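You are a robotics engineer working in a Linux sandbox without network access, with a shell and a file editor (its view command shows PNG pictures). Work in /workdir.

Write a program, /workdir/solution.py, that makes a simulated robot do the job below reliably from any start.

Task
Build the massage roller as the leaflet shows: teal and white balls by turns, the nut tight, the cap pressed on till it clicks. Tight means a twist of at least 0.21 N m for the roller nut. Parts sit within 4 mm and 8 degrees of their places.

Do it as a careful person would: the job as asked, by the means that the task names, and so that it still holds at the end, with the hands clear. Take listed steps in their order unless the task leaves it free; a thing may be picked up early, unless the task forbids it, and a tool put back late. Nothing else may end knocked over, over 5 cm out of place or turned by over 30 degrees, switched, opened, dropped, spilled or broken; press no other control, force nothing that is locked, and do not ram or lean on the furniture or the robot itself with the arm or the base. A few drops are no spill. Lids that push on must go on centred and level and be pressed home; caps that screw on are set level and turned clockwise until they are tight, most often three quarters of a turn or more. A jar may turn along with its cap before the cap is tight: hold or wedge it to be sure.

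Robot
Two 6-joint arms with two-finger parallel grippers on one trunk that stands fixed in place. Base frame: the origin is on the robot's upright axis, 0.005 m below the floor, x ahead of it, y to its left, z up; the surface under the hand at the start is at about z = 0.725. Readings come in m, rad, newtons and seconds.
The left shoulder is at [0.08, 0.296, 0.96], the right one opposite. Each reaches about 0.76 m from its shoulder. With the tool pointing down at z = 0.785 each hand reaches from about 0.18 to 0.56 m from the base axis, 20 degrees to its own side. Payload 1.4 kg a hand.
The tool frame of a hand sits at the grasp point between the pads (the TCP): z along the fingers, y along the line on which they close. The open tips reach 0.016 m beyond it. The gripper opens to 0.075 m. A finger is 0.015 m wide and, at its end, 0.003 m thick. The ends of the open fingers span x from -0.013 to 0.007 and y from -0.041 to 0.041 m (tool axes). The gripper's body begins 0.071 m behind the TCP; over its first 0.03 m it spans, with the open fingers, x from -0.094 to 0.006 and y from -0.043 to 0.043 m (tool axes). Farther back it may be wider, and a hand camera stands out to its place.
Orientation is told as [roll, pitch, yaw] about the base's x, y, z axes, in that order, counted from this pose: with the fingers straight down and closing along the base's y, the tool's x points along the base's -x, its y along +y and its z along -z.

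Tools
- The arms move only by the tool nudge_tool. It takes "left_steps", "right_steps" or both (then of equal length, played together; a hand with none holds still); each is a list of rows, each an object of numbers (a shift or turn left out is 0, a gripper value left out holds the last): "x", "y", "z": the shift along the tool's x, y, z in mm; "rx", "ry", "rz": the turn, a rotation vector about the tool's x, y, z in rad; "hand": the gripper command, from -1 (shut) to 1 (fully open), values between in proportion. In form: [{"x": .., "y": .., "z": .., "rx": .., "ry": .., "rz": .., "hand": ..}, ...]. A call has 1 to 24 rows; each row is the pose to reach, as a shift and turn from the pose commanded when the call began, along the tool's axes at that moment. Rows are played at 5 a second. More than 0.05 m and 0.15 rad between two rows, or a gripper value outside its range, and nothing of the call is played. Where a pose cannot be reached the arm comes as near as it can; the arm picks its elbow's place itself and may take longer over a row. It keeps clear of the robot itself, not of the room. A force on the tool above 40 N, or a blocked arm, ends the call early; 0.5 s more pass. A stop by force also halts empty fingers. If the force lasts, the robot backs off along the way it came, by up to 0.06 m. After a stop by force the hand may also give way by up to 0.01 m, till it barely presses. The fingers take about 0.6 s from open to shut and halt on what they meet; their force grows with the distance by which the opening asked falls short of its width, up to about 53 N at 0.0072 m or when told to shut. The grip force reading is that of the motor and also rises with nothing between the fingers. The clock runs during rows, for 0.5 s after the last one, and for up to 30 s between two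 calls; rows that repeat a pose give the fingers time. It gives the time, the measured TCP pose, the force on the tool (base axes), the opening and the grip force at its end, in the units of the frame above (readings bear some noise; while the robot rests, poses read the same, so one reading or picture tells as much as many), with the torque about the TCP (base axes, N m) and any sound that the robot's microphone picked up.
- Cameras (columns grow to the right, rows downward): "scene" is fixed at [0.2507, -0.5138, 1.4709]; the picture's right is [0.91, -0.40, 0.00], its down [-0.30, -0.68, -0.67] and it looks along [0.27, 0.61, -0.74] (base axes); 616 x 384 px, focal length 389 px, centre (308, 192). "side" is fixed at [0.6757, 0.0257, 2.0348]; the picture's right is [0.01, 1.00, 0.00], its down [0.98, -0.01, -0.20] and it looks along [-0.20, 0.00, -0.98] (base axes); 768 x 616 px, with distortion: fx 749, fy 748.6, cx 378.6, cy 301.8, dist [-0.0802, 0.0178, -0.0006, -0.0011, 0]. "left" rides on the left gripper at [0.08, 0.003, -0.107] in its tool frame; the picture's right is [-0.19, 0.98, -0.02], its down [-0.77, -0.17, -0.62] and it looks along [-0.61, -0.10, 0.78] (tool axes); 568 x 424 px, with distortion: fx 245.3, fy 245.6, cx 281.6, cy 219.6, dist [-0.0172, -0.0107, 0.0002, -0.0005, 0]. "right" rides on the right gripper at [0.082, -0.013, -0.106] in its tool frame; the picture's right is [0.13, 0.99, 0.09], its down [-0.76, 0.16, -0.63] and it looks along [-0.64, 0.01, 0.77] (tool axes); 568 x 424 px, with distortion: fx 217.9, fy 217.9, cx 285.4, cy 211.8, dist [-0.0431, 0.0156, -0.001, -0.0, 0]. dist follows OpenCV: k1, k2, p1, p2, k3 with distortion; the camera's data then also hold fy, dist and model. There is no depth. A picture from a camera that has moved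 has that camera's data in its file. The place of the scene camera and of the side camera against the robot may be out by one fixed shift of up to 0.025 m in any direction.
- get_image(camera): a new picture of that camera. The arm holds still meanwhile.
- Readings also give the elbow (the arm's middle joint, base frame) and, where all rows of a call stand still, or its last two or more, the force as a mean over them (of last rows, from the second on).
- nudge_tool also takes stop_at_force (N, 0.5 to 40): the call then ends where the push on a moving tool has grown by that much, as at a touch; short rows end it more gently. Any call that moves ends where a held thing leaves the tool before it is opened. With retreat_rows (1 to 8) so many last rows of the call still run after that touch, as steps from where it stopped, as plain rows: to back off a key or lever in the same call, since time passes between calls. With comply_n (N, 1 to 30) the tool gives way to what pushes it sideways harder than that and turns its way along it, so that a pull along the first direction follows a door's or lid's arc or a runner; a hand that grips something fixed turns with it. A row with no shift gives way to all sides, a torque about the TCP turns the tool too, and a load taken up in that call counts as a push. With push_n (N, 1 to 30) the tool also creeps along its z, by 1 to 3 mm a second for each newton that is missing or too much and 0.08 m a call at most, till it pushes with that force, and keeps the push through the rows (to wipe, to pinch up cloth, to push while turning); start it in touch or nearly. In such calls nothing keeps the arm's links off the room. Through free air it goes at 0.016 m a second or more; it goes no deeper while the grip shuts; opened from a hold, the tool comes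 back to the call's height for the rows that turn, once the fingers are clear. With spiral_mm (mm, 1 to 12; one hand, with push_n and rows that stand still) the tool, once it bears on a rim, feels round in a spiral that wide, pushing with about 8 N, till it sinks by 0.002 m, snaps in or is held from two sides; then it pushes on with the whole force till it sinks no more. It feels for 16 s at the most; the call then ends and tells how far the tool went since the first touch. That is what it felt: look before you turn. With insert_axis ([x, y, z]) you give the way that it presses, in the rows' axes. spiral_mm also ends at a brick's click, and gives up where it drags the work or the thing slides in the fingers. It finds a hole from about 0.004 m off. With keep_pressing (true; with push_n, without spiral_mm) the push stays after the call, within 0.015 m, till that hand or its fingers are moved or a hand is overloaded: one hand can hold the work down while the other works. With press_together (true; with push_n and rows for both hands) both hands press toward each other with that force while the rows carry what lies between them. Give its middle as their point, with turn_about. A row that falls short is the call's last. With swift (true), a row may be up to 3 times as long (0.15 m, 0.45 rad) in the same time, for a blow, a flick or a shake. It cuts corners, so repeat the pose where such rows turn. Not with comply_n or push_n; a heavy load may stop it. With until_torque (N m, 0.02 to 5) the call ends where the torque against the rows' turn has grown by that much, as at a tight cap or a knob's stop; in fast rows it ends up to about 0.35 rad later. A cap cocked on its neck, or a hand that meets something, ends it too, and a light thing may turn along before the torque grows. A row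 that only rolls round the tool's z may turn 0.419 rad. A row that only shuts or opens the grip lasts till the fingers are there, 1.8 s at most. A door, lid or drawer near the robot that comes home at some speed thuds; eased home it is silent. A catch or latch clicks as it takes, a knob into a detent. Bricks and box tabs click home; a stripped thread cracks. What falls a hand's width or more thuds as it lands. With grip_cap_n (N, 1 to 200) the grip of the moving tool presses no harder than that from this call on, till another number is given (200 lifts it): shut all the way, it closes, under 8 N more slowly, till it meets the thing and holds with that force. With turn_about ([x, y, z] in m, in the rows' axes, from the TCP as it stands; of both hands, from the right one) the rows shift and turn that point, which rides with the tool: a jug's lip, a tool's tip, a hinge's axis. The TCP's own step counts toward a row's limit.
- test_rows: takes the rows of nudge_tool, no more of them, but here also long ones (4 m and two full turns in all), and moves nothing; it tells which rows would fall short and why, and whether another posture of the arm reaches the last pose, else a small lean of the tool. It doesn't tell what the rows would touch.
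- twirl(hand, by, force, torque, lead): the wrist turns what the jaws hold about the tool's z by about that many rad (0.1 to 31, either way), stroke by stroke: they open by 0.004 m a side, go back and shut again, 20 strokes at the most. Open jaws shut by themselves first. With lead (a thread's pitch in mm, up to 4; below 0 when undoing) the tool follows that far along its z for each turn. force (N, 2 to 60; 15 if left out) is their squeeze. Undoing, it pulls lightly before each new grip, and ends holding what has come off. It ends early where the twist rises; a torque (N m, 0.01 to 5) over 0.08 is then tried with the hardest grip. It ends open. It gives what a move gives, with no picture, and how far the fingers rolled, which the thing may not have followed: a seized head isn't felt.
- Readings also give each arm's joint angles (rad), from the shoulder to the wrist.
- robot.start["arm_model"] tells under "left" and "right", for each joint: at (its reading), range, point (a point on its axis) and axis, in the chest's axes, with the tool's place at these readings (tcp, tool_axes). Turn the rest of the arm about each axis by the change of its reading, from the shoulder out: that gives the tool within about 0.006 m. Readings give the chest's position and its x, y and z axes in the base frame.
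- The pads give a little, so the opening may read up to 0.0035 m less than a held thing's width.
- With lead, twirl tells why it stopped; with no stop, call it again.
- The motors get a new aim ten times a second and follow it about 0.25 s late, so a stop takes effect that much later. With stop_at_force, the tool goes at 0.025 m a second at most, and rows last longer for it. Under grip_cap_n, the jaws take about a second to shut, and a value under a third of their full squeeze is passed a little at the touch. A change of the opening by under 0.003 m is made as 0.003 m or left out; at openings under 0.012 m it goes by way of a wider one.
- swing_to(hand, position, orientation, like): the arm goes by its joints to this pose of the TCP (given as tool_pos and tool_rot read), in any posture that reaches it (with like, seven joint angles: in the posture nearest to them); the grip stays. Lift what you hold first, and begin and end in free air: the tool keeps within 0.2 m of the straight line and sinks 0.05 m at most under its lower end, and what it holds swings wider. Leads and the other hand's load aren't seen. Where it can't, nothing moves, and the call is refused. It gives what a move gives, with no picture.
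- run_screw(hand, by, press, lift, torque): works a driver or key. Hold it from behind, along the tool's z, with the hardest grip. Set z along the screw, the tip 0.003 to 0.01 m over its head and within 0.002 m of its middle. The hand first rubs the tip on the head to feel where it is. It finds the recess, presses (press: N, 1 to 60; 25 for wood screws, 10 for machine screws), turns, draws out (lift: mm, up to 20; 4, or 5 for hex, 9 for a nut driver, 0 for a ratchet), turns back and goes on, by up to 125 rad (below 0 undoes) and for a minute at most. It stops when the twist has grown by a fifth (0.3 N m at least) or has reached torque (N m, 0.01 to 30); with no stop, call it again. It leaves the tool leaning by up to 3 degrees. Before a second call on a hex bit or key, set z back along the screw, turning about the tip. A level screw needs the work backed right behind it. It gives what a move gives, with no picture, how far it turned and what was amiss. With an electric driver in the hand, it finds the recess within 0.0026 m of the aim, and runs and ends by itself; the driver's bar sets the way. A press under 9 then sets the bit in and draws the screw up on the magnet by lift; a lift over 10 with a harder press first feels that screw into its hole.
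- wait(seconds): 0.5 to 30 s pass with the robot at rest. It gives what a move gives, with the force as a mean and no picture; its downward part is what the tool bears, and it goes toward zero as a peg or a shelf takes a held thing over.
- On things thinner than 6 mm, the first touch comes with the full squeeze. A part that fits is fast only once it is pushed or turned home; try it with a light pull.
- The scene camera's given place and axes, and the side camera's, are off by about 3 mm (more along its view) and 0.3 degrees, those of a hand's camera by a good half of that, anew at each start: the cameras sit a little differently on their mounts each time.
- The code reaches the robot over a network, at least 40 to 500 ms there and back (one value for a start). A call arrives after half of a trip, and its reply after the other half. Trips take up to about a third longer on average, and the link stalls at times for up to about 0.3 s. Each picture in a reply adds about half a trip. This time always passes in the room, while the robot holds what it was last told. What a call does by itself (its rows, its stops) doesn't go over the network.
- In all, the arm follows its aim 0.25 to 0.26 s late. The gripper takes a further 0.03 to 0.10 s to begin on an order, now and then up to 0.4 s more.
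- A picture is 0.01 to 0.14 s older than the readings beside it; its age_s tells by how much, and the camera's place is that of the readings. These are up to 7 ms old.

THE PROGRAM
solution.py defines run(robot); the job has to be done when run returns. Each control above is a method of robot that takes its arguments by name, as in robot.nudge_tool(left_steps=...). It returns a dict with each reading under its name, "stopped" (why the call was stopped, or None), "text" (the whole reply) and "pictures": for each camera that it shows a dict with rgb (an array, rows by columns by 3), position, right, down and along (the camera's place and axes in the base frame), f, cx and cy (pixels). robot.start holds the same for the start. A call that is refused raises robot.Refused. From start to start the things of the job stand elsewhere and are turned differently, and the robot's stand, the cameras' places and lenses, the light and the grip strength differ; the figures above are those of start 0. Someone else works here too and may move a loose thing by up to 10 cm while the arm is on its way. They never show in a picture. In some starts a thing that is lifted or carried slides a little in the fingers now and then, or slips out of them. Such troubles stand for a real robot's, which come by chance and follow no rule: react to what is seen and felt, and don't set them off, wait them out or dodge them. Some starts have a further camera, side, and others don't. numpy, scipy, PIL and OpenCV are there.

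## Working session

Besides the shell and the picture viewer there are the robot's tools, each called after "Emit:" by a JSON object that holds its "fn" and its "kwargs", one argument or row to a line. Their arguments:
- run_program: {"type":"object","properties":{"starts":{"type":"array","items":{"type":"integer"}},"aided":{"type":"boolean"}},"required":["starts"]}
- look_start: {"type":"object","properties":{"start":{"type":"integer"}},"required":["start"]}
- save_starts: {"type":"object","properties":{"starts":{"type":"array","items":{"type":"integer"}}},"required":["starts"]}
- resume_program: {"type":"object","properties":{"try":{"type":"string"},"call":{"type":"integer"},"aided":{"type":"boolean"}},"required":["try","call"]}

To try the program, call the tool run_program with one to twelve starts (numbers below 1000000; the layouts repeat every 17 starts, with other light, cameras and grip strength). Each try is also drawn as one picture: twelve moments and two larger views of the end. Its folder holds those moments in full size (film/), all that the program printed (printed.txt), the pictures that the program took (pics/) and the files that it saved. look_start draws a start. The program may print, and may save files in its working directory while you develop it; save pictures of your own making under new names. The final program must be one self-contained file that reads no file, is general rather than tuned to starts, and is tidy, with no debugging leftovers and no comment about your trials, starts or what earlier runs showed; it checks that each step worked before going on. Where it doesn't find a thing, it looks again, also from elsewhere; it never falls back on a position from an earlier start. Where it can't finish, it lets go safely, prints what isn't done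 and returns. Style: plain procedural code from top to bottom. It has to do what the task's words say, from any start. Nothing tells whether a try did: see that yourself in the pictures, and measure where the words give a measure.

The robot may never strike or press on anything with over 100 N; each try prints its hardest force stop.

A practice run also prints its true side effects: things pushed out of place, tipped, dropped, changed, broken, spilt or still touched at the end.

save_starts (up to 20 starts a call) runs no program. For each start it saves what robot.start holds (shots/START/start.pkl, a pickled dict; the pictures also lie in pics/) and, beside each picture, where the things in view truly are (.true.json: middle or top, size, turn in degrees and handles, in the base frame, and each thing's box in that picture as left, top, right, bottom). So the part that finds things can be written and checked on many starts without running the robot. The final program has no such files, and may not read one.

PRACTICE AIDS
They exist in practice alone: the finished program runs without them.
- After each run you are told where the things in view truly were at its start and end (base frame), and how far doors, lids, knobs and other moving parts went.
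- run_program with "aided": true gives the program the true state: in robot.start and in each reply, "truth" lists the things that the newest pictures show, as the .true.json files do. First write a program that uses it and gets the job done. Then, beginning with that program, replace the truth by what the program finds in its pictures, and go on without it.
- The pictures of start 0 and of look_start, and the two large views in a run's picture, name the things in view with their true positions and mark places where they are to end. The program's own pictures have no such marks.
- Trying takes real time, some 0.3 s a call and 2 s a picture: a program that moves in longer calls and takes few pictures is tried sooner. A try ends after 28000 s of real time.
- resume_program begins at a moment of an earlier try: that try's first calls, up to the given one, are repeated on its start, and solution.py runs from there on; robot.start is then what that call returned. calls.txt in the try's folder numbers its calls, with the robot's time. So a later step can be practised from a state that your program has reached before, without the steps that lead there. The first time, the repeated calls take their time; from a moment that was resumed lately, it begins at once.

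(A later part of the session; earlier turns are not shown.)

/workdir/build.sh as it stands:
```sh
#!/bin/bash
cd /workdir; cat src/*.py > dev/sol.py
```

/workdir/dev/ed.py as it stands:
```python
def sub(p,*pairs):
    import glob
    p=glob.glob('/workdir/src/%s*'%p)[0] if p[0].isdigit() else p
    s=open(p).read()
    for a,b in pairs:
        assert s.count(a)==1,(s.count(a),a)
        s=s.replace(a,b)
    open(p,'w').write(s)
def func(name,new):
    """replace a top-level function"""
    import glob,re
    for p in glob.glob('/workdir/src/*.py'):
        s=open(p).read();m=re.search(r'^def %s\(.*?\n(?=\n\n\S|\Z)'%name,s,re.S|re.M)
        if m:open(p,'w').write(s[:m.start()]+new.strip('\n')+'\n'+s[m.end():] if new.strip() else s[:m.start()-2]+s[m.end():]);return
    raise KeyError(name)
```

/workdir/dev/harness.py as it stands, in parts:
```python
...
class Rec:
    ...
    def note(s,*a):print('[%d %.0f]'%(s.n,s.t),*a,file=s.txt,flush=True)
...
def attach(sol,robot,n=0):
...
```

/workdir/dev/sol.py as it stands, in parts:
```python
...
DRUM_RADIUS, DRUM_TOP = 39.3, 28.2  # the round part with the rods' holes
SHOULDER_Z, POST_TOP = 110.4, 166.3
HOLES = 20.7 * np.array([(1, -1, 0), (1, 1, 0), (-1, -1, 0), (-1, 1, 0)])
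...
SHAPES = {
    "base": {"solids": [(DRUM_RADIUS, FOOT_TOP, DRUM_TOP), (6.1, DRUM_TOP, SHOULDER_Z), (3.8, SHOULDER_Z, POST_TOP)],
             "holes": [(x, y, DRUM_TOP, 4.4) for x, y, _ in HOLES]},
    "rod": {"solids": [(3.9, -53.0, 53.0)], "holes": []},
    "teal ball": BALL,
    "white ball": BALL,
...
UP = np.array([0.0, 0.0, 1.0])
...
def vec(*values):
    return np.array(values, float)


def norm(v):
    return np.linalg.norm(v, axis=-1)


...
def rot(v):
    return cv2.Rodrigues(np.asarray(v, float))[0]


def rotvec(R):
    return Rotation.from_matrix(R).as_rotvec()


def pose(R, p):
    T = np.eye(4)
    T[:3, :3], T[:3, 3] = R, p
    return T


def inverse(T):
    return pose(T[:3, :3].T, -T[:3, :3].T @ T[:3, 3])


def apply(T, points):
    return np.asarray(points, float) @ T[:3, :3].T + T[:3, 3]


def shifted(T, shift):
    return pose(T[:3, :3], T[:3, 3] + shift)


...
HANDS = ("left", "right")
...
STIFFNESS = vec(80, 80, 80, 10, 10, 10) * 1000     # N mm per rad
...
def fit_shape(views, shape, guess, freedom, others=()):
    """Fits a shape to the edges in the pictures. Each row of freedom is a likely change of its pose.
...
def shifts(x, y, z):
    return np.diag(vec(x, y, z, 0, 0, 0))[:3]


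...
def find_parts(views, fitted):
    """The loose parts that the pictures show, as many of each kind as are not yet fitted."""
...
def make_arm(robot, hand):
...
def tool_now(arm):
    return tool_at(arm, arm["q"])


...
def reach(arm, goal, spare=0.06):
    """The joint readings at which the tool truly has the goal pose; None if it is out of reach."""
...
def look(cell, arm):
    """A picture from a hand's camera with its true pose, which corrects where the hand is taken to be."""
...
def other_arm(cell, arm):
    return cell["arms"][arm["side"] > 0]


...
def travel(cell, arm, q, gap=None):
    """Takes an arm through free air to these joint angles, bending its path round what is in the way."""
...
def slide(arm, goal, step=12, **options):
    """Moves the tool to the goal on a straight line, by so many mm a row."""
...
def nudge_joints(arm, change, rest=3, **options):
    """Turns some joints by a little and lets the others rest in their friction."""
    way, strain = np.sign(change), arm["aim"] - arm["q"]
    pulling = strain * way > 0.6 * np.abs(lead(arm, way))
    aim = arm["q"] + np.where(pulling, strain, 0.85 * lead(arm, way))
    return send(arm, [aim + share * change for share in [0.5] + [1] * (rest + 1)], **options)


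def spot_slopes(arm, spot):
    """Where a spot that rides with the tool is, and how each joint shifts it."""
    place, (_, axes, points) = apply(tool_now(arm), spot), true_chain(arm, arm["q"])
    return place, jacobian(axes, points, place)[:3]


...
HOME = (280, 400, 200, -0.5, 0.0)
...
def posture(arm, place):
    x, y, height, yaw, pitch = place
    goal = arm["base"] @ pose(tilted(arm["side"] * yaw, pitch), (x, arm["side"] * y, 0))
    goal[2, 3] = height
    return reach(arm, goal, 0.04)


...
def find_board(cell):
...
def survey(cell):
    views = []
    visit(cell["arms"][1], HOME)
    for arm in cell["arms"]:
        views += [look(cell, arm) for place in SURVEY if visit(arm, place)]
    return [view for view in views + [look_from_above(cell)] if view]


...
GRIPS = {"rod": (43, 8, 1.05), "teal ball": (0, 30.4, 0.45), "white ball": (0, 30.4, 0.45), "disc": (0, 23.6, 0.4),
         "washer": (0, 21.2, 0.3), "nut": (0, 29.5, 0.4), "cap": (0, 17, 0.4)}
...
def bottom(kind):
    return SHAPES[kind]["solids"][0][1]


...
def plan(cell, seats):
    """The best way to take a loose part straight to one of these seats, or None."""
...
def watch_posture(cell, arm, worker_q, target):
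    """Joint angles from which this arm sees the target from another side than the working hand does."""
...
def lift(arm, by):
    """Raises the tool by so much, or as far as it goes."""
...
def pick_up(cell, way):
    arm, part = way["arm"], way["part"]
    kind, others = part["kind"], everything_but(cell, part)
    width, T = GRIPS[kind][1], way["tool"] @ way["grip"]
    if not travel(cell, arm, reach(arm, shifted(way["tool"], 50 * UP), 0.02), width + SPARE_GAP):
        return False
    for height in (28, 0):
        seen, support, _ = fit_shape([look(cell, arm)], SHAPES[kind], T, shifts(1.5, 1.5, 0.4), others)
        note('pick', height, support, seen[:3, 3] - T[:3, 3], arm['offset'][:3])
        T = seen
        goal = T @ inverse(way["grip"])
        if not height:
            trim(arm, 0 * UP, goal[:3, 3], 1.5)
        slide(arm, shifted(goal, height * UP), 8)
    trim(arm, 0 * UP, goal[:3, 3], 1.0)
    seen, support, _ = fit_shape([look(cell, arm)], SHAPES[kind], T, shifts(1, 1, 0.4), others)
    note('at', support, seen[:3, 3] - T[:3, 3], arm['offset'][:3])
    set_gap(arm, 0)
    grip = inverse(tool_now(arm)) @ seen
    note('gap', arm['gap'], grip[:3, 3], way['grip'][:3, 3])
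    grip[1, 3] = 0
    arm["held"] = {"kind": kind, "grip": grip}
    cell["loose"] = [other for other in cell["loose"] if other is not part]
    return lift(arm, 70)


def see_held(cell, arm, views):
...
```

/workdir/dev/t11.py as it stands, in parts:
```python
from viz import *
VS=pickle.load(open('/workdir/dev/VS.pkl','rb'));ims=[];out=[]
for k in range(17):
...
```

```bash
cd /workdir && cat runs/011_start3/dev.txt
```

```text
[36 73] no view look_from_above
[36 73] 20
[36 73] MARK  cpu 23
[36 73] left {'kind': 'rod', 'place': array([-20.7,  20.7,  67. ]), 'mouth': 28.2} 1.0499999999999998 -0.3141592653589793 -0.7853981633974483
[38 95] pick 28 0.6246288882333824 [ 0.26 -0.13  0.02] [ 1.16  0.03 -0.91]
[40 98] pick 0 0.7699785558753488 [ 0.16 -0.34 -0.12] [ 1.43  0.9  -0.09]
[40 98]   trim [  0.11  -1.68 -29.73] [  5.49  23.43  10.61 -14.98  -5.75  12.15]
[41 100]   trim [  0.03  -1.32 -30.72] [ 2.44  1.89  0.23 -0.59 -9.74  0.6 ]
[42 102]   trim [-0.4   0.14 -1.13] [  5.98  23.56  10.46 -20.87  10.83   6.96]
[43 102] at 0.7233718866352609 [ 0.84 -0.14  0.1 ] [ 0.47  0.77 -0.06]
[44 104] gap 6.6 [37.    1.01 26.06] [36.55 -0.   24.4 ]
[45 107] True
[46 111] True
[47 115] True
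[49 115] held 0.6080250582131831 [ -0.93   1.64   0.11 -13.35  14.61   0.  ] [0.13 0.13 0.39] [ 22.4    3.81 999.74] [np.float64(302.0), np.float64(102.0)] [ 1.53  0.01 -1.19]
[52 118] held 0.5771666614404444 [  0.51   0.01   0.04   4.25 -16.57   0.  ] [0.13 0.14 0.44] [ -2.33 -14.48 999.89] [np.float64(290.0), np.float64(122.0)] [0.97 0.23 0.21]
[52 118]   trim [ 2.71 -2.91 -3.33] [  3.39  18.03  14.49 -31.78   5.52 -13.32]
[53 121]   trim [-1.2   0.47 -8.02] [  1.13   2.14   0.06 -28.49 -11.01   1.06]
[54 122]   trim [-0.19  0.36 -7.27] [ -0.82  -0.32   0.3    8.59 -13.12  -1.39]
[55 124]   trim [-0.28 -0.64 -6.87] [ 0.51  0.24 -0.69  8.78  7.55 -0.13]
[56 126]   trim [-0.18  0.09 -7.26] [ -0.13   0.17   0.14 -19.56 -13.3    0.24]
[58 126] held 0.6051844833818999 [ 0.1  -0.02  1.26  8.08 -8.46 -0.  ] [0.13 0.14 0.29] [-22.47 -12.08 999.67] [np.float64(290.0), np.float64(113.0)] [ 0.79  0.31 -0.85]
[58 126]   trim [-0.5  -0.55 -7.47] [ -0.13   0.17   0.14 -19.56 -13.3    0.24]
[59 128]   trim [ 0.38 -0.28 -7.19] [ 1.57 -0.13  0.75 -2.96 -9.11  0.19]
[60 130]   trim [-0.51 -1.31 -7.18] [  2.06  -0.02  -0.71 -20.4   -0.98  -0.03]
[61 132]   trim [ 0.14 -0.27 -7.3 ] [ -0.36  -0.1    0.12 -21.68 -13.83   1.2 ]
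[62 134]   trim [ 0.47  0.13 -7.3 ] [ -0.94   0.03  -0.05 -22.79 -14.65  -0.27]
[63 135]   trim [-0.17 -0.68 -7.27] [  0.69  -0.05   0.33 -24.45   8.32   0.11]
[64 137]   trim [ 0.22 -0.09 -7.3 ] [ -0.47  -0.06  -0.18 -24.95 -14.8   -1.52]
[66 137] held 0.6602156718457944 [ 0.31 -0.25  0.09 -2.56 -1.19  0.  ] [0.13 0.14 0.31] [-18.77  -5.94 999.81] [np.float64(289.0), np.float64(113.0)] [-0.35 -0.3  -0.88]
[66 137]   trim [ 1.07  0.89 -7.36] [ -0.47  -0.06  -0.18 -24.95 -14.8   -1.52]
[67 140]   trim [ 0.35 -0.47 -7.17] [ -0.07   0.23   0.19 -27.68   8.61   0.17]
[68 141]   trim [ 0.91  0.65 -7.5 ] [ -0.67   0.27  -0.12 -28.86  -9.52   0.52]
[69 143]   trim [-0.25 -0.47 -7.64] [  1.34   0.04  -0.05 -29.15  11.14   1.11]
[70 145]   trim [ 1.09  0.48 -7.37] [ 0.35 -0.07  0.07 -1.67 -7.62 -0.47]
[71 146]   trim [ 0.16 -0.51 -7.54] [  1.36   0.41  -0.79 -20.68  11.79   0.44]
[72 148]   trim [ 0.65  0.4  -7.46] [ -0.54  -0.81   0.83 -22.37 -11.17  -0.12]
[75 150] held 0.652505236366658 [ 0.26 -0.21 -0.06  0.41  2.59 -0.  ] [0.13 0.14 0.3 ] [-15.77  -5.89 999.86] [np.float64(295.0), np.float64(113.0)] [-1.11 -1.12 -0.78]
[75 150]   trim [ 1.09  1.01 -7.42] [  0.     0.14   0.3  -24.57   9.72   0.05]
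[76 152]   trim [ 0.53  0.15 -7.38] [ -1.1    0.38  -0.24 -25.76   8.82  -0.1 ]
[77 154]   trim [ 0.73  0.32 -7.2 ] [ -0.48  -0.36  -0.02 -26.87  10.7   -0.12]
[78 156]   trim [ 0.29 -0.28 -7.3 ] [  1.51   0.27  -0.12 -28.32  14.52   0.34]
[79 158]   trim [-1.25  1.18 -8.94] [  0.05   0.17  -0.43 -20.88   1.1   -0.44]
[80 160]   trim [-0.88  1.09 -8.54] [-0.31 -0.27 -0.39 13.63  9.86 -0.8 ]
[81 161]   trim [ 0.43  0.44 -7.48] [-0.1  -0.11  0.74 12.3  12.15 -0.46]
[82 163] MARK  cpu 25
[83 165] down [-0.89 -0.56  6.7 ] [-1.16 20.36 -0.52  1.84 -0.11 -0.22] [-0.98, 1.07, 2.1]
[84 166] down [-2.26 -0.01  3.05] [-0.18 18.28  0.16 -0.61  1.22 -0.27] [-2.35, 2.56, 2.19]
[85 168] down [-2.81  0.69  1.04] [ 0.4  19.46 -0.5   0.11  0.03  0.05] [-2.69, 2.18, 2.03]
[86 170] down [-2.86  0.89  0.1 ] [ 0.5  22.03 -0.55  1.94  0.51 -0.34] [-2.05, 1.94, 3.16]
[87 172] down [-2.24  0.92 -0.62] [ 0.37 23.91  0.21  3.65 -0.78  0.  ] [-2.57, 1.74, 3.2]
[88 173] down [-2.48  0.37 -0.9 ] [-1.05 27.59 -0.2   1.63  0.17  0.25] [-2.63, 2.19, 3.3]
[89 175] down [-2.78 -0.29 -1.29] [-1.43 30.94 -0.09  1.83 -0.43 -0.06] [-2.05, 1.77, 3.56]
[90 177] down [-1.51 -0.35 -4.14] [ 0.22 26.24  0.4  10.85 -2.38  0.1 ] [-0.86, 0.54, 3.12]
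[91 179] down [-1.38  0.26 -5.59] [ 1.43 27.66 -0.71  2.73  1.39  0.49] [-2.33, 2.03, 2.84]
[92 180] down [-1.02  0.37 -7.64] [ 0.31 26.53  0.16  5.21  0.14  1.09] [-2.06, 1.8, 3.24]
[93 182] down [-1.35  0.2  -9.71] [-0.73 26.09 -0.1   3.72  0.04  0.45] [-2.89, 2.67, 2.58]
[94 184] down [ -1.3    0.02 -12.78] [-0.27 22.28  0.53  6.79 -0.11 -0.13] [-3.0, 2.26, 2.98]
[95 186] down [ -1.22  -0.2  -14.37] [-0.34 22.37 -0.16  4.86 -0.22 -0.07] [-3.05, 2.48, 2.86]
[96 187] down [ -1.27  -0.07 -14.64] [ 0.12 26.53 -0.13  0.14  0.02  0.06] [-2.69, 2.34, 3.13]
[98 187] held 0.6359610001995359 [ 0.33 -0.48 -0.67 -0.54  0.08 -0.  ] [0.15 0.16 0.68] [-10.55 -16.97 999.8 ] [np.float64(272.0), np.float64(135.0)] [ 0.07 -0.64  0.84]
[98 187] MARK  cpu 25
```

```bash
cd /workdir && grep -v "  trim" runs/011_start6/dev.txt; python3 - <<'E'
import cv2,numpy as np,glob
F=sorted(glob.glob('/workdir/runs/011_start3/pics/*.png'))
F=[F[i] for i in(-15,-13,-4,-3)]
I=[cv2.imread(f) for f in F]
cv2.imwrite('/workdir/v/a.png',np.vstack([np.hstack(I[:2]),np.hstack(I[2:])]))
E
```

```text
[36 72] no view look_from_above
[36 72] 20
[36 72] MARK  cpu 25
[36 72] left {'kind': 'rod', 'place': array([-20.7,  20.7,  67. ]), 'mouth': 28.2} 1.0499999999999998 -0.15707963267948966 -0.6283185307179586
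[39 97] pick 28 0.7096426673713506 [ 0.4  -0.39  0.02] [ 0.46  1.39 -0.04]
[41 100] pick 0 0.6911269502735773 [-0.03  0.42  0.45] [-0.37  1.22  0.19]
[45 106] at 0.6420408145812434 [0.45 0.16 0.06] [-0.54  1.32 -0.03]
[46 108] gap 6.6 [39.75  0.93 25.27] [36.55  0.   24.4 ]
[47 111] True
[48 114] True
[49 119] True
[51 119] held 0.5581850837685 [-1.12  0.52  0.2  -0.13 -1.29  0.  ] [0.15 0.14 0.46] [ 11.52 -12.12 999.86] [np.float64(265.0), np.float64(102.0)] [ 0.49  0.96 -0.84]
[54 122] held 0.6333510450656027 [ 0.52 -0.28  0.72 -1.52  1.18 -0.  ] [0.15 0.14 0.29] [  8.08  -0.86 999.97] [np.float64(250.0), np.float64(167.0)] [1.13 2.05 0.21]
[62 133] held 0.5742728569103662 [ 0.2  -0.08  0.16  4.75  5.38 -0.  ] [0.16 0.14 0.29] [  8.26   4.09 999.96] [np.float64(250.0), np.float64(159.0)] [-0.3   0.5  -0.05]
[66 137] held 0.6126168574436202 [ 0.07 -0.05  0.4   0.9   0.02  0.  ] [0.16 0.14 0.3 ] [  5.69  -1.47 999.98] [np.float64(251.0), np.float64(153.0)] [0.4  1.15 0.1 ]
[72 144] held 0.5431082629395878 [-0.13  0.05 -0.09  0.44  0.66 -0.  ] [0.16 0.15 0.29] [ 10.16   4.01 999.94] [np.float64(248.0), np.float64(143.0)] [ 0.18  0.11 -0.09]
[79 157] MARK  cpu 28
[80 159] down [-1.78  1.64  3.75] [ 1.06 11.09  1.37 -2.44 -1.52  1.63] [-1.73, 1.28, 2.41]
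[81 160] down [-2.69  2.38  1.61] [ 0.26 17.85 -0.54 -0.31  0.16  0.15] [-0.99, 0.52, 2.52]
[82 162] down [-2.74  2.51  1.49] [ 0.16 23.01  0.54 -1.28  0.03  0.09] [-3.12, 1.64, 3.57]
[83 164] down [-1.47  1.41  1.36] [-0.45 24.02  0.59  9.07  0.   -0.28] [-3.18, 2.01, 4.99]
[84 165] down [-0.87  0.88  0.62] [ 0.42 25.1  -0.    6.68  1.64  0.07] [-4.02, 2.58, 4.0]
[85 167] down [-0.7   0.36 -0.62] [ 0.39 25.38 -0.43  6.68  2.28 -0.46] [-3.09, 1.91, 3.74]
[86 169] down [-1.32  0.88 -5.63] [ 0.73 16.46  1.07  7.12  0.67 -1.27] [-3.16, 2.02, 2.47]
[87 170] down [-1.42  0.81 -6.01] [ 0.62 20.6  -0.84  2.3   2.05  0.21] [-1.27, 0.3, 3.05]
[88 172] down [-1.48  0.87 -7.58] [-0.01 21.    0.7   2.64 -0.01  0.04] [-1.61, 0.5, 3.06]
[89 174] down [-1.55  1.03 -9.13] [ 0.15 21.65 -0.07  3.56 -0.    0.06] [-1.48, 0.96, 3.06]
[90 176] down [ -1.76   1.04 -10.55] [-0.18 22.8  -0.29  3.43 -0.22 -0.61] [-1.68, 0.77, 3.29]
[91 177] down [ -1.98   0.55 -12.36] [-1.34 22.01  0.96  3.98 -0.38  0.22] [-1.71, 1.29, 3.22]
[92 179] down [ -2.21   0.59 -14.47] [ 0.09 20.93 -0.3   5.38  0.83  0.13] [-1.64, 1.1, 3.16]
[93 181] down [ -2.08   0.57 -14.89] [ 0.11 24.57  0.01  1.89  0.02  0.02] [-2.04, 1.1, 4.31]
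[95 181] held 0.6623138305025478 [  0.71  -0.46  -0.94  -8.15 -15.77   0.  ] [0.17 0.15 0.44] [  6.87   0.75 999.98] [np.float64(238.0), np.float64(173.0)] [-0.36  0.35  0.05]
[95 181] MARK  cpu 28
```

View /workdir/v/a.png

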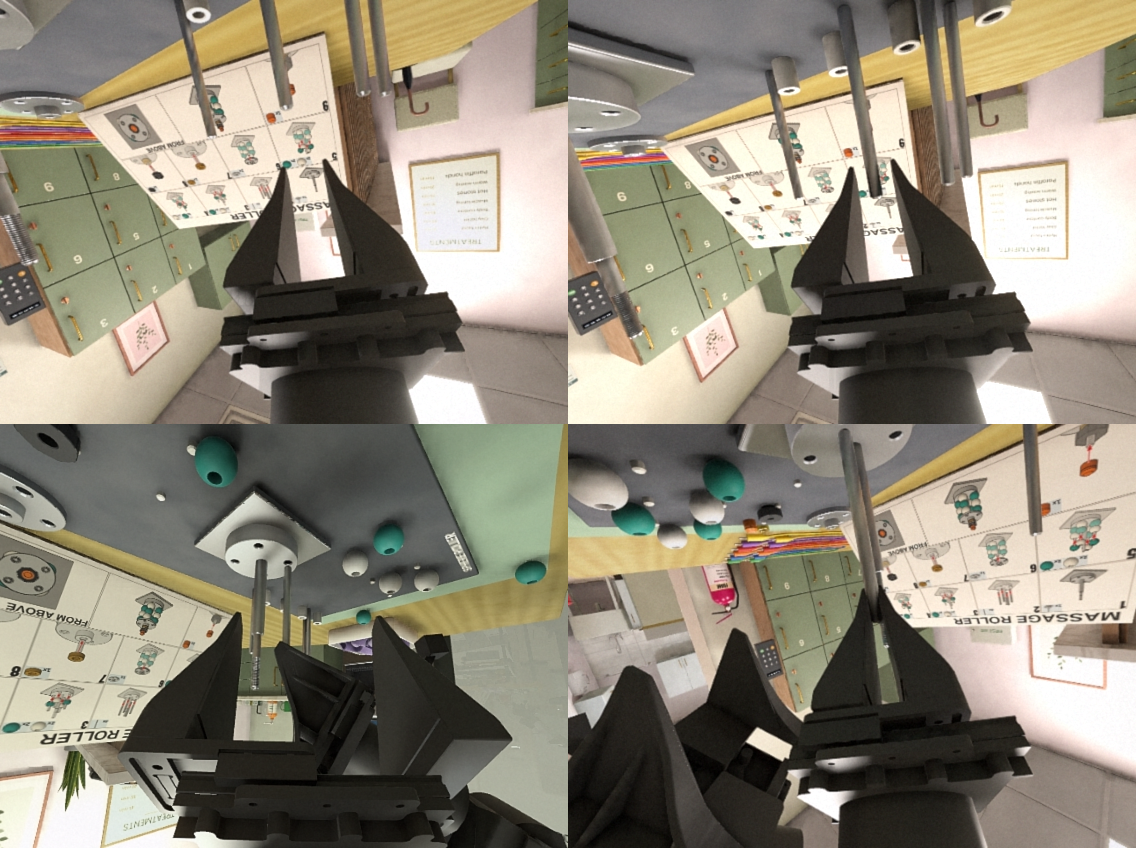

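```bash
cd /workdir && cat >> src/70_skills.py <<'E'


# ---------------------------------------------------------------- fitting a part

def see_rod(cell, arm, views, rod):
    """Measures how a fitted rod leans in its hole; returns the middle of its top."""
    freedom = vec((0.9, 0, 0, 0, 0.02, 0), (0, 0.9, 0, -0.02, 0, 0), (0, 0, 0.4, 0, 0, 0))
    others = [part for part in cell["fitted"] if part is not rod]
    if arm["held"]:
        others.append({"kind": arm["held"]["kind"], "T": tool_now(arm) @ arm["held"]["grip"]})
    rod["T"], support, _ = fit_shape(views, SHAPES["rod"], rod["T"], freedom, others)
    note('rod', support, apply(rod["T"], 53 * UP) - rod['place'] * (1, 1, 0))
    return apply(rod["T"], 53 * UP)


def push_of(arm):
    """Roughly how hard the shoulder presses the tool down, beyond its friction, in N."""
    lever = -spot_slopes(arm, 0 * UP)[1][2, 1]
    return (arm["aim"][1] - arm["q"][1] - arm["drag"][1, 1]) * STIFFNESS[1] / lever


def sink(arm, spot, level, force):
    """Lowers a spot to this level by the shoulder, the other joints giving way; False if it bears on something."""
    for _ in range(16):
        place, J = spot_slopes(arm, spot)
        note('  sink', place, round(push_of(arm), 1), (arm['aim'] - arm['q']) * 1e3)
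        if place[2] < level + 0.7:
            return True
        if push_of(arm) > force or not nudge_joints(arm, vec(0, -np.clip(place[2] - level, 2, 5) / J[2, 1], 0, 0, 0, 0), 1):
            break
    return False


def line_up(cell, arm, seat):
    """Brings the held part's lower end over the seat, as both cameras see it; returns that end and the mouth."""
    mouth = vec(*seat["place"][:2], seat["mouth"])
    for attempt in range(4):
        views = [look(cell, other_arm(cell, arm)), look(cell, arm)]
        see_held(cell, arm, views)
        if "rod" in seat:
            mouth = see_rod(cell, arm, views, seat["rod"])
        tip = apply(arm["held"]["grip"], bottom(seat["kind"]) * UP)
        place, J = spot_slopes(arm, tip)
        target = mouth + J[:, 1] / J[2, 1] * (place[2] - mouth[2])
        note('miss', target - place, place[2] - mouth[2])
        if norm(target - place) < 0.7 or attempt == 3:
            break
        trim(arm, tip, mouth, 0.5, True)
    return tip, mouth


def fit_part(cell, way):
    arm, seat = way["arm"], way["seat"]
    kind, watcher, R = seat["kind"], other_arm(cell, arm), rot((way["heading"] - way["yaw"]) * UP)
    over = vec(*seat["place"][:2], seat["mouth"] - bottom(kind))
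    if "rod" in seat:
        over[:2] = apply(seat["rod"]["T"], 53 * UP)[:2]
    entry = pose(R, over + 7 * UP) @ inverse(arm["held"]["grip"])
    if not travel(cell, arm, reach(arm, shifted(entry, 18 * UP), 0.02)):
        return False
    slide(arm, entry, 6)
    travel(cell, watcher, watch_posture(cell, watcher, arm["q"], over + bottom(kind) * UP), 75)
    for attempt in range(4):
        tip, mouth = line_up(cell, arm, seat)
        note('mouth', mouth)
        if sink(arm, tip, mouth[2] - (2.5 if kind == 'nut' else 7), 4):
            break
        if kind in ('nut', 'cap'):
            return True
        slide(arm, shifted(pose(R, over + 14 * UP) @ inverse(arm["held"]["grip"]), 0), 6)
        slide(arm, pose(R, mouth + (6 - bottom(kind)) * UP) @ inverse(arm["held"]["grip"]), 4)
    else:
        return False
    if kind in ('nut', 'cap'):
        return True
    goal = seat["place"] + way["drop"] * UP
    if (tool_now(arm) @ arm["held"]["grip"])[2, 3] > goal[2] + 12:
        slide(arm, pose(R, goal + (12 if kind == 'disc' else 2) * UP) @ inverse(arm["held"]["grip"]), 6, free=False)
    if kind == 'disc':
        mark(cell, 'disc')
        views = [look(cell, watcher), look(cell, arm)]
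        note('yaw', rotvec(see_held(cell, arm, views)[:3, :3]))
        [see_rod(cell, arm, views, rod) for rod in cell['fitted'] if rod['kind'] == 'rod']
    note('seat', sink(arm, tip, (goal if 'ball' in kind else seat['place'])[2] + bottom(kind) + 1.5, 3))
    nudge_joints(arm, np.zeros(6), 1, gap=GRIPS[kind][1] + 6)
    part = {"kind": kind, "T": pose(R, seat["place"]), "place": seat["place"]}
    arm["held"] = None
    lift(arm, 195 - tool_now(arm)[2, 3])
    T, support, _ = fit_shape([look(cell, watcher), look(cell, arm)], SHAPES[kind], part["T"], shifts(1.5, 1.5, 1.5), cell["fitted"])
    note('DONE', kind, support, T[:3, 3] - seat["place"])
    cell["fitted"].append(part)
    return True
E
python3 - <<'E'
import sys;sys.path.insert(0,'/workdir/dev')
from ed import *
func('trim','''
def trim(arm, spot, target, tolerance, on_arc=False):
    """Brings a spot that rides with the tool over the target, by the wrist, which moves most finely.

    With on_arc it ends where lowering the shoulder alone will take it to the target.
    """
    for _ in range(5):
        place, J = spot_slopes(arm, spot)
        down = J[:, 1] / J[2, 1] if on_arc else UP
        level = (np.eye(3) - np.outer(down, UP))[:2]
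        miss, wrist = level @ (target - place), level @ J[:, 3:5]
        note('  trim', miss, (arm['aim'] - arm['q']) * 1e3)
        if norm(miss) < tolerance:
            return True
        change = np.linalg.lstsq(wrist, miss, rcond=0.1)[0]
        change *= np.abs(change) * norm(wrist.T) > 0.5 * tolerance
        if not nudge_joints(arm, np.r_[0, 0, 0, change.clip(-0.04, 0.04), 0]):
            break
    return False
''')
sub('70',('''        if not height:
            trim(arm, 0 * UP, goal[:3, 3], 1.5)
''','''        if not height:
            trim(arm, 0 * UP, goal[:3, 3], 2.5)
'''),('trim(arm, 0 * UP, goal[:3, 3], 1.0)','trim(arm, 0 * UP, goal[:3, 3], 1.5)'))
E
./build.sh
cat > solution.py <<'E'
import sys,os;sys.path.insert(0,'/workdir/dev')
import harness,sol
from sol import *
def run(robot):
    R=harness.attach(sol,robot);note=R.note;S=int(os.getcwd().split('start')[-1])
    cell={'robot':R,'arms':[make_arm(R,h) for h in HANDS],'fitted':[dict(kind='base',T=np.eye(4))]}
    find_board(cell)
    cell['loose']=find_parts(survey(cell),cell['fitted']);note(len(cell['loose']))
    for stage in (range(7) if S!=8 else (4,5,6)):
        rods=[p for p in cell['fitted'] if p['kind']=='rod']
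        if stage==0:seats=[dict(kind='rod',place=h+66*UP,mouth=DRUM_TOP) for h in HOLES]
        elif stage<4:seats=[dict(kind=('teal ball','white ball')[(stage-1+int(r['place'][0]*r['place'][1]>0))%2],place=r['place']*(1,1,0)+(14.8+27.3*stage)*UP,mouth=119,rod=r) for r in rods]
        else:
            k,z=(('disc',125),('washer',135),('nut',150),('cap',163))[stage-4];seats=[dict(kind=k,place=z*UP,mouth=POST_TOP)]
        while seats:
            for a in cell['arms']:
                q=posture(a,HOME)
                if norm(q-a['q'])>.1:travel(cell,a,q)
            sol.mark(cell,stage)
            w=plan(cell,seats);st=w['seat'];note('PLAN',w['arm']['hand'],st['kind'],w['part']['T'][:3,3],st['place'],vec(w['pitch'],w['yaw'],w['heading'],w['drop'],w['cost']))
            assert pick_up(cell,w) and w['arm']['gap']>4
            assert fit_part(cell,w)
            seats=[s for s in seats if s is not st]
    sol.mark(cell,'end')
E
```

```text
(no output)
```

Emit:
{"fn": "run_program", "kwargs": {
  "starts": [6,8]
}}

```text
start 6: the program ran to its end; ended at 1396 s after 758 calls; force stops 0; side effects: roller nut is still touched; picture: runs/012_start6/film.png
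truly, at the start (base frame, m): steel rod middle [0.558, 0.229, 0.773], turned 176.0 degrees; steel rod middle [0.577, 0.143, 0.773], turned 40.0 degrees; steel rod middle [0.551, 0.141, 0.773], turned -155.0 degrees; steel rod middle [0.579, 0.106, 0.773], turned 134.0 degrees; massage ball middle [0.414, 0.235, 0.733], turned 123.0 degrees; massage ball middle [0.414, -0.284, 0.725], turned 161.0 degrees; massage ball middle [0.333, -0.097, 0.733], turned 19.0 degrees; massage ball middle [0.374, 0.14, 0.733], turned 106.0 degrees; massage ball middle [0.416, -0.125, 0.733], turned 38.0 degrees; massage ball middle [0.437, 0.085, 0.733], turned -39.0 degrees; massage ball middle [0.363, -0.249, 0.733], turned 93.0 degrees; massage ball middle [0.371, 0.208, 0.733], turned -4.0 degrees; massage ball middle [0.419, -0.184, 0.733], turned -133.0 degrees; massage ball middle [0.267, -0.158, 0.725], turned -90.0 degrees; massage ball middle [0.313, 0.059, 0.733], turned 153.0 degrees; massage ball middle [0.426, 0.162, 0.733], turned -172.0 degrees
truly, at the end (base frame, m): steel rod middle [0.449, 0.016, 0.785], turned 152.0 degrees; steel rod middle [0.489, -0.026, 0.785], turned 68.0 degrees; steel rod middle [0.49, 0.015, 0.785], turned 144.0 degrees; steel rod middle [0.448, -0.025, 0.785], turned 155.0 degrees; massage ball middle [0.489, -0.026, 0.815], turned 87.0 degrees; massage ball middle [0.49, 0.015, 0.761], turned -83.0 degrees; massage ball middle [0.449, 0.016, 0.761], turned 0.0 degrees; massage ball middle [0.489, -0.026, 0.788], turned 120.0 degrees; massage ball middle [0.49, 0.016, 0.815], turned 136.0 degrees; massage ball middle [0.49, 0.016, 0.788], turned 16.0 degrees; massage ball middle [0.448, -0.025, 0.815], turned 170.0 degrees;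 massage ball middle [0.449, 0.016, 0.815], turned 20.0 degrees; massage ball middle [0.448, -0.024, 0.788], turned -3.0 degrees; massage ball middle [0.449, 0.016, 0.788], turned -70.0 degrees; massage ball middle [0.489, -0.026, 0.761], turned 154.0 degrees; massage ball middle [0.448, -0.025, 0.761], turned 169.0 degrees

start 8: the program crashed; ended at 164 s after 107 calls; force stops 0; side effects: roller plate is still touched; picture: runs/012_start8/film.png
truly, at the start (base frame, m): steel rod middle [0.561, 0.203, 0.782], turned -48.0 degrees; steel rod middle [0.559, 0.147, 0.782], turned -102.0 degrees; steel rod middle [0.549, 0.125, 0.782], turned -33.0 degrees; steel rod middle [0.56, 0.1, 0.782], turned 106.0 degrees; massage ball middle [0.429, -0.156, 0.742], turned 6.0 degrees; massage ball middle [0.388, -0.299, 0.734], turned -53.0 degrees; massage ball middle [0.423, 0.159, 0.742], turned -113.0 degrees; massage ball middle [0.415, -0.095, 0.742], turned 140.0 degrees; massage ball middle [0.342, 0.226, 0.742], turned -63.0 degrees; massage ball middle [0.319, -0.224, 0.742], turned 52.0 degrees; massage ball middle [0.423, 0.084, 0.742], turned -108.0 degrees; massage ball middle [0.31, -0.144, 0.742], turned 102.0 degrees; massage ball middle [0.369, 0.147, 0.742], turned -90.0 degrees; massage ball middle [0.424, 0.219, 0.742], turned -3.0 degrees; massage ball middle [0.327, 0.05, 0.742], turned 4.0 degrees; massage ball middle [0.32, -0.057, 0.742], turned 120.0 degrees
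truly, at the end (base frame, m): steel rod middle [0.561, 0.203, 0.782], turned -48.0 degrees; steel rod middle [0.559, 0.147, 0.782], turned -102.0 degrees; steel rod middle [0.549, 0.125, 0.782], turned -33.0 degrees; steel rod middle [0.56, 0.1, 0.782], turned 106.0 degrees; massage ball middle [0.429, -0.156, 0.742], turned 6.0 degrees; massage ball middle [0.388, -0.299, 0.734], turned -53.0 degrees; massage ball middle [0.423, 0.159, 0.742], turned -113.0 degrees; massage ball middle [0.415, -0.095, 0.742], turned 140.0 degrees; massage ball middle [0.342, 0.226, 0.742], turned -63.0 degrees; massage ball middle [0.319, -0.224, 0.742], turned 52.0 degrees; massage ball middle [0.423, 0.084, 0.742], turned -108.0 degrees; massage ball middle [0.31, -0.144, 0.742], turned 102.0 degrees; massage ball middle [0.369, 0.147, 0.742], turned -90.0 degrees; massage ball middle [0.424, 0.219, 0.742], turned -3.0 degrees; massage ball middle [0.327, 0.05, 0.742], turned 4.0 degrees; massage ball middle [0.32, -0.057, 0.742], turned 120.0 degrees
Traceback (most recent call last):
  File "solution.py", line 22, in run
    assert fit_part(cell,w)
           ~~~~~~~~^^^^^^^^
AssertionError
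```

```bash
cd /workdir; cat > dev/show.sh <<'E'
#!/bin/bash
# show.sh run [exclude-pattern]
grep -Ev "${2:-  trim}" /workdir/runs/$1/dev.txt | sed -E 's/np.float64//g; s/([0-9]\.[0-9]{2})[0-9]+/\1/g; s/ +/ /g'
E
chmod +x dev/show.sh; dev/show.sh 012_start8
```

```text
[36 71] 20
[36 71] MARK 4 cpu 22
[36 71] PLAN right disc [ 120.09 -214.27 14.79] [ 0. 0. 125.] [0.45 0.16 0.16 5. 2.8 ]
[38 91] pick 28 0.56 [ 0.75 0.55 -0.23] [-0.14 0.03 -0.2 ]
[40 94] pick 0 0.54 [ 0.18 -0.37 0.02] [ 0.39 -0.13 -0.18]
[43 98] at 0.49 [-0.22 0.12 0.03] [-0.3 0.52 -0.83]
[44 100] gap 22.5 [ 3.3 0.43 16.1 ] [ 1.62 0. 12.5 ]
[50 114] held 0.55 [-0.29 0.09 0.16 14.2 -0.01 0. ] [0.12 0.08 0.11] [ 15.15 -4.33 999.88] [(234.0), (154.0)] [-0.81 0.51 -0.57]
[50 114] miss [2.18 0.76 0. ] 0.57
[51 116] REPLY nudge_tool right hand out of reach, approached as far as the arm can: row 1 (row 1: the arm would meet the other arm; short by 0.00 m and 0.01 rad)
[52 116] REFUSED swing_to it found no way there; nothing moved
[54 116] held 0.57 [-0.12 -0.03 0.19 2.77 -0.2 0. ] [0.12 0.08 0.11] [ 11.02 -9.84 999.89] [(236.0), (155.0)] [-0.44 0.3 -0.34]
[54 116] miss [ 1.01 -0.36 0. ] -2.32
[61 125] held 0.58 [-0.14 -0.03 0.19 -2.21 1.26 0. ] [0.12 0.08 0.11] [ 6.37 -9.47 999.93] [(239.0), (151.0)] [-0.3 0.64 -0.13]
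[61 125] miss [-0.59 -0.68 0. ] -1.90
[65 129] held 0.57 [-0.01 -0.05 -0.15 -0.25 -0.31 0. ] [0.12 0.08 0.11] [ 9.37 -7.09 999.93] [(233.0), (155.0)] [-0.68 0.95 -0.48]
[65 129] miss [ 0.03 -0.16 0. ] -3.04
[65 129] mouth [ 0. 0. 166.3]
[65 129] sink [ -0.34 -0.14 163.26] -2.7 [ 0.26 0.07 -3.04 18.33 0.57 -0.26]
[66 130] REPLY nudge_tool right hand out of reach, approached as far as the arm can: row 1 (row 1: the arm would meet the other arm; short by 0.00 m and 0.0 rad)
[67 130] REFUSED swing_to it found no way there; nothing moved
[71 135] held 0.54 [ 0.47 0.21 -0.19 3.18 -1.07 0. ] [0.12 0.08 0.11] [ -5.18 -6.29 999.97] [(240.0), (160.0)] [-0.59 0.11 -0.63]
[71 135] miss [1.3 3.7 0. ] 11.66
[78 144] held 0.55 [-0.18 -0. 0.13 -1.14 -1.63 -0. ] [0.12 0.08 0.11] [ -7.81 -21.2 999.74] [(239.0), (161.0)] [-0.67 0.24 -0.44]
[78 144] miss [0.34 0.07 0. ] 12.13
[78 144] mouth [ 0. 0. 166.3]
[78 144] sink [ 0.61 0.89 178.43] -2.7 [ 0. 0. 0. -22.91 -11.67 0. ]
[79 146] sink [ 0.38 0.71 177.45] 1.0 [-0.85 22.49 -0.37 -0.5 -2.32 -0.81]
[80 147] sink [ -1.56 -0.86 174.8 ] 2.9 [ -0.15 33.91 -10.42 0.29 -0.14 0.31]
[81 148] REPLY nudge_tool right hand out of reach, approached as far as the arm can: row 1 (row 1: the arm would meet the other arm; short by 0.00 m and 0.01 rad)
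[82 148] REFUSED swing_to it found no way there; nothing moved
[83 149] REPLY nudge_tool right hand out of reach, approached as far as the arm can: row 1 (row 1: the arm would meet the other arm; short by 0.00 m and 0.01 rad)
[84 149] REFUSED swing_to it found no way there; nothing moved
[85 150] REPLY nudge_tool right hand out of reach, approached as far as the arm can: row 1 (row 1: the arm would meet the other arm; short by 0.00 m and 0.01 rad)
[86 150] REFUSED swing_to it found no way there; nothing moved
[88 150] held 0.56 [ 0.02 -0.13 0.1 0.45 2.56 0. ] [0.12 0.08 0.11] [ 2.47 -15.89 999.87] [(241.0), (163.0)] [-0.68 0.58 -0.23]
[88 150] miss [2.43 1.3 0. ] 9.14
[93 156] held 0.56 [ 0.08 0.03 -0.07 -1.46 1.27 -0. ] [0.12 0.08 0.11] [ -5.9 -17.7 999.83] [(237.0), (159.0)] [-0.91 0.99 -0.25]
[93 156] miss [-0.2 0.18 0. ] 9.92
[93 156] mouth [ 0. 0. 166.3]
[93 156] sink [ 1.02 0.63 176.22] -2.8 [-0.94 -0.35 1.13 -0.77 4.96 1.01]
[94 157] REPLY nudge_tool right hand out of reach, approached as far as the arm can: row 1 (row 1: the arm would meet the other arm; short by 0.00 m and 0.01 rad)
[95 157] REFUSED swing_to it found no way there; nothing moved
[96 159] REPLY nudge_tool right hand out of reach, approached as far as the arm can: row 2 (row 2: the arm would meet the other arm; short by 0.00 m and 0.01 rad)
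[97 159] REFUSED swing_to it found no way there; nothing moved
[98 160] REPLY nudge_tool right hand out of reach, approached as far as the arm can: row 1 (row 1: the arm would meet the other arm; short by 0.00 m and 0.01 rad)
[99 160] REFUSED swing_to it found no way there; nothing moved
[101 160] held 0.57 [-0.02 -0.01 0.09 1.36 -1.24 0. ] [0.12 0.08 0.11] [ -7.42 -19.22 999.79] [(237.0), (159.0)] [-0.59 0.56 -0.23]
[101 160] miss [-0.21 0.2 0. ] 9.87
[101 160] mouth [ 0. 0. 166.3]
[101 160] sink [ 1.03 0.62 176.17] -2.7 [0. 0. 0. 0. 0. 0.]
[102 161] REPLY nudge_tool right hand out of reach, approached as far as the arm can: row 1 (row 1: the arm would meet the other arm; short by 0.01 m and 0.01 rad)
[103 161] REFUSED swing_to it found no way there; nothing moved
[104 162] REPLY nudge_tool right hand out of reach, approached as far as the arm can: row 1 (row 1: the arm would meet the other arm; short by 0.00 m and 0.01 rad)
[105 162] REFUSED swing_to it found no way there; nothing moved
[106 164] REPLY nudge_tool right hand out of reach, approached as far as the arm can: row 1 (row 1: the arm would meet the other arm; short by 0.00 m and 0.01 rad)
[107 164] REFUSED swing_to it found no way there; nothing moved
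```

```bash
cd /workdir && dev/show.sh 012_start6 "  trim|  sink|held|pick|MARK|mouth|\] at |\] rod " | cut -c1-150 | awk '/PLAN/{n++} n<=6||n>=16'; dev/show.sh 012_start6 | grep -c miss;  dev/show.sh 012_start6 | grep -E "DONE|REPLY" | cut -c1-100 | tail -n +7
```

```text
[36 72] no view look_from_above
[36 72] 20
[36 72] PLAN left rod [ 82.21 236.32 53.35] [-20.7 20.7 66. ] [ 1.05 -0.16 -0.63 5. 1.33]
[44 104] gap 6.6 [36.73 0.05 26.61] [36.55 0. 24.4 ]
[50 117] miss [ 4.03 -5.03 0. ] 6.52
[57 126] miss [ 1.75 -0.07 0. ] 12.28
[61 130] miss [0.02 0.1 0. ] 13.78
[70 142] seat True
[74 147] DONE rod 0.47 [-0.06 -0.54 -1.28]
[76 157] PLAN right rod [106.98 114.53 53.51] [-20.7 -20.7 66. ] [1.05 0.31 0.63 5. 1.59]
[85 180] gap 6.6 [35.38 0.54 24.94] [36.55 0. 24.4 ]
[92 198] miss [6.42 2.81 0. ] 2.32
[95 200] miss [ 1.31 -0.16 0. ] 9.90
[101 208] miss [-1.12 2.15 0. ] 10.87
[106 213] miss [-0.32 0.16 0. ] 11.77
[115 226] seat True
[119 230] DONE rod 0.63 [-0.19 0.25 -1.16]
[121 240] PLAN left rod [ 77.56 148.14 53.53] [20.7 20.7 66. ] [ 1.05 0. -0.94 5. 2.31]
[131 258] gap 6.6 [36.6 1.34 26.66] [36.55 0. 24.4 ]
[137 273] miss [ 5.23 -4.88 0. ] 3.52
[143 280] miss [ 1.46 -0.65 0. ] 12.93
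[148 286] miss [-0.53 0.67 0. ] 15.28
[155 295] miss [-0.4 0.12 0. ] 15.01
[164 307] seat True
[168 312] DONE rod 0.75 [ 0.22 0.02 -1.05]
[170 323] PLAN right rod [103.14 151.74 53.2 ] [ 20.7 -20.7 66. ] [1.05 0.47 0.94 5. 1.8 ]
[178 340] gap 6.6 [36.86 -0.53 26.95] [36.55 0. 24.4 ]
[184 355] miss [5.38 2.06 0. ] 4.41
[188 359] miss [-0.69 0.56 0. ] 10.39
[192 363] miss [ 0.75 -0.48 0. ] 11.35
[195 366] miss [ 0.8 -0.6 0. ] 11.37
[201 374] seat True
[205 379] DONE rod 0.67 [-0.55 -0.4 -1.15]
[207 389] PLAN right white ball [-48.03 165.07 14.57] [-20.7 -20.7 42.1] [ 0.6 0.94 0.79 30. 2.48]
[216 414] gap 29.0 [-0.31 0.29 6.59] [0. 0. 6.]
[222 428] miss [2. 0.57 0. ] 5.16
[229 437] miss [-0.07 1.11 0. ] 4.81
[236 446] miss [-1.45 -0.79 0. ] 5.68
[242 454] miss [ 0.77 -0.37 0. ] 4.26
[246 462] seat True
[250 467] DONE white ball 0.60 [ 0.9 -0.21 -0.13]
[252 477] PLAN left teal ball [-132.99 -96.03 14.48] [-20.7 20.7 42.1] [ 0.6 -0.47 -0.79 30. 2.48]
[263 502] gap 29.0 [-0.88 -0.49 5.5 ] [0. 0. 6.]
[269 516] miss [ 2.72 -0.46 0. ] 8.47
[273 520] miss [-0.15 -0.33 0. ] 8.83
[279 531] seat True
[283 536] DONE teal ball 0.83 [ 0.57 -0.54 0.01]
[613 1155] PLAN right white ball [ -49.71 -122.31 14.89] [20.7 20.7 96.7] [ 0.45 -0.94 0.79 24. 2.97]
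[620 1169] gap 29.0 [-0.64 -0.13 5.23] [-0.12 0. 5.5 ]
[627 1186] miss [-0.17 1.15 0. ] 8.86
[630 1188] miss [-0.98 2.28 0. ] 8.93
[634 1192] miss [ 0.2 -0.8 0. ] 9.42
[637 1194] miss [ 0.39 -1.01 0. ] 9.46
[647 1207] miss [0.45 3.84 0. ] 1.04
[652 1213] miss [ 1.22 -1.96 0. ] 1.15
[655 1215] miss [-0.52 -0.27 0. ] 1.00
[660 1222] seat True
[664 1227] DONE white ball 0.74 [ 0.7 0.59 -0.46]
[667 1239] PLAN right disc [ 94.1 -142.11 14.88] [ 0. 0. 125.] [0.45 0. 0. 5. 2.72]
[674 1251] gap 23.09 [ 2.18 0.38 12.44] [ 1.62 -0. 12.5 ]
[680 1266] miss [3.83 2.51 0. ] 2.25
[687 1275] miss [0.48 1. 0. ] -0.79
[692 1280] miss [ 0.29 -0.05 0. ] -0.74
[697 1287] yaw [-0. 0. -0.]
[701 1293] seat True
[705 1297] DONE disc 0.64 [-0.26 -0.53 0.27]
[707 1307] PLAN right washer [ -58.21 -236.16 4. ] [ 0. 0. 135.] [0.3 0.79 0.63 5. 5.12]
[714 1318] gap 19.09 [ 2.71 0.51 14.31] [ 2. -0. 14.]
[721 1335] miss [1.02 0.79 0. ] 2.65
[724 1337] miss [-0.14 -0.11 0. ] 0.03
[729 1345] seat True
[733 1349] DONE washer 0.63 [-0.66 -0.24 -0.07]
[735 1359] PLAN right nut [ -5.85 -132.82 11.04] [ 0. 0. 150.] [0.45 1.41 0.47 5. 3.08]
[742 1371] gap 26.1 [1.62 1.02 9.12] [0.62 0. 8.5 ]
[748 1386] miss [2.43 1.68 0. ] 7.72
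[751 1388] miss [0.86 0.43 0. ] 6.89
[754 1390] miss [ 0.39 -0.03 0. ] 6.60
63
[325 611] DONE teal ball 0.83 [-0.04 0.45 0.75]
[365 683] DONE white ball 0.66 [-0.07 -0.44 0.37]
[404 757] DONE white ball 0.77 [ 0.37 -0.19 -0.27]
[433 818] DONE teal ball 0.85 [-0.06 0.32 -0.27]
[470 885] DONE white ball 0.79 [-0.01 0.41 -0.05]
[511 959] DONE teal ball 0.87 [-0.05 -0.09 0.02]
[536 1013] DONE white ball 0.73 [-0.36 -0.02 -0.48]
[580 1089] DONE teal ball 0.78 [0.44 0.18 0.12]
[611 1146] DONE teal ball 0.80 [ 0.44 -0.29 -0.05]
[664 1227] DONE white ball 0.74 [ 0.7 0.59 -0.46]
[705 1297] DONE disc 0.64 [-0.26 -0.53 0.27]
[733 1349] DONE washer 0.63 [-0.66 -0.24 -0.07]
```

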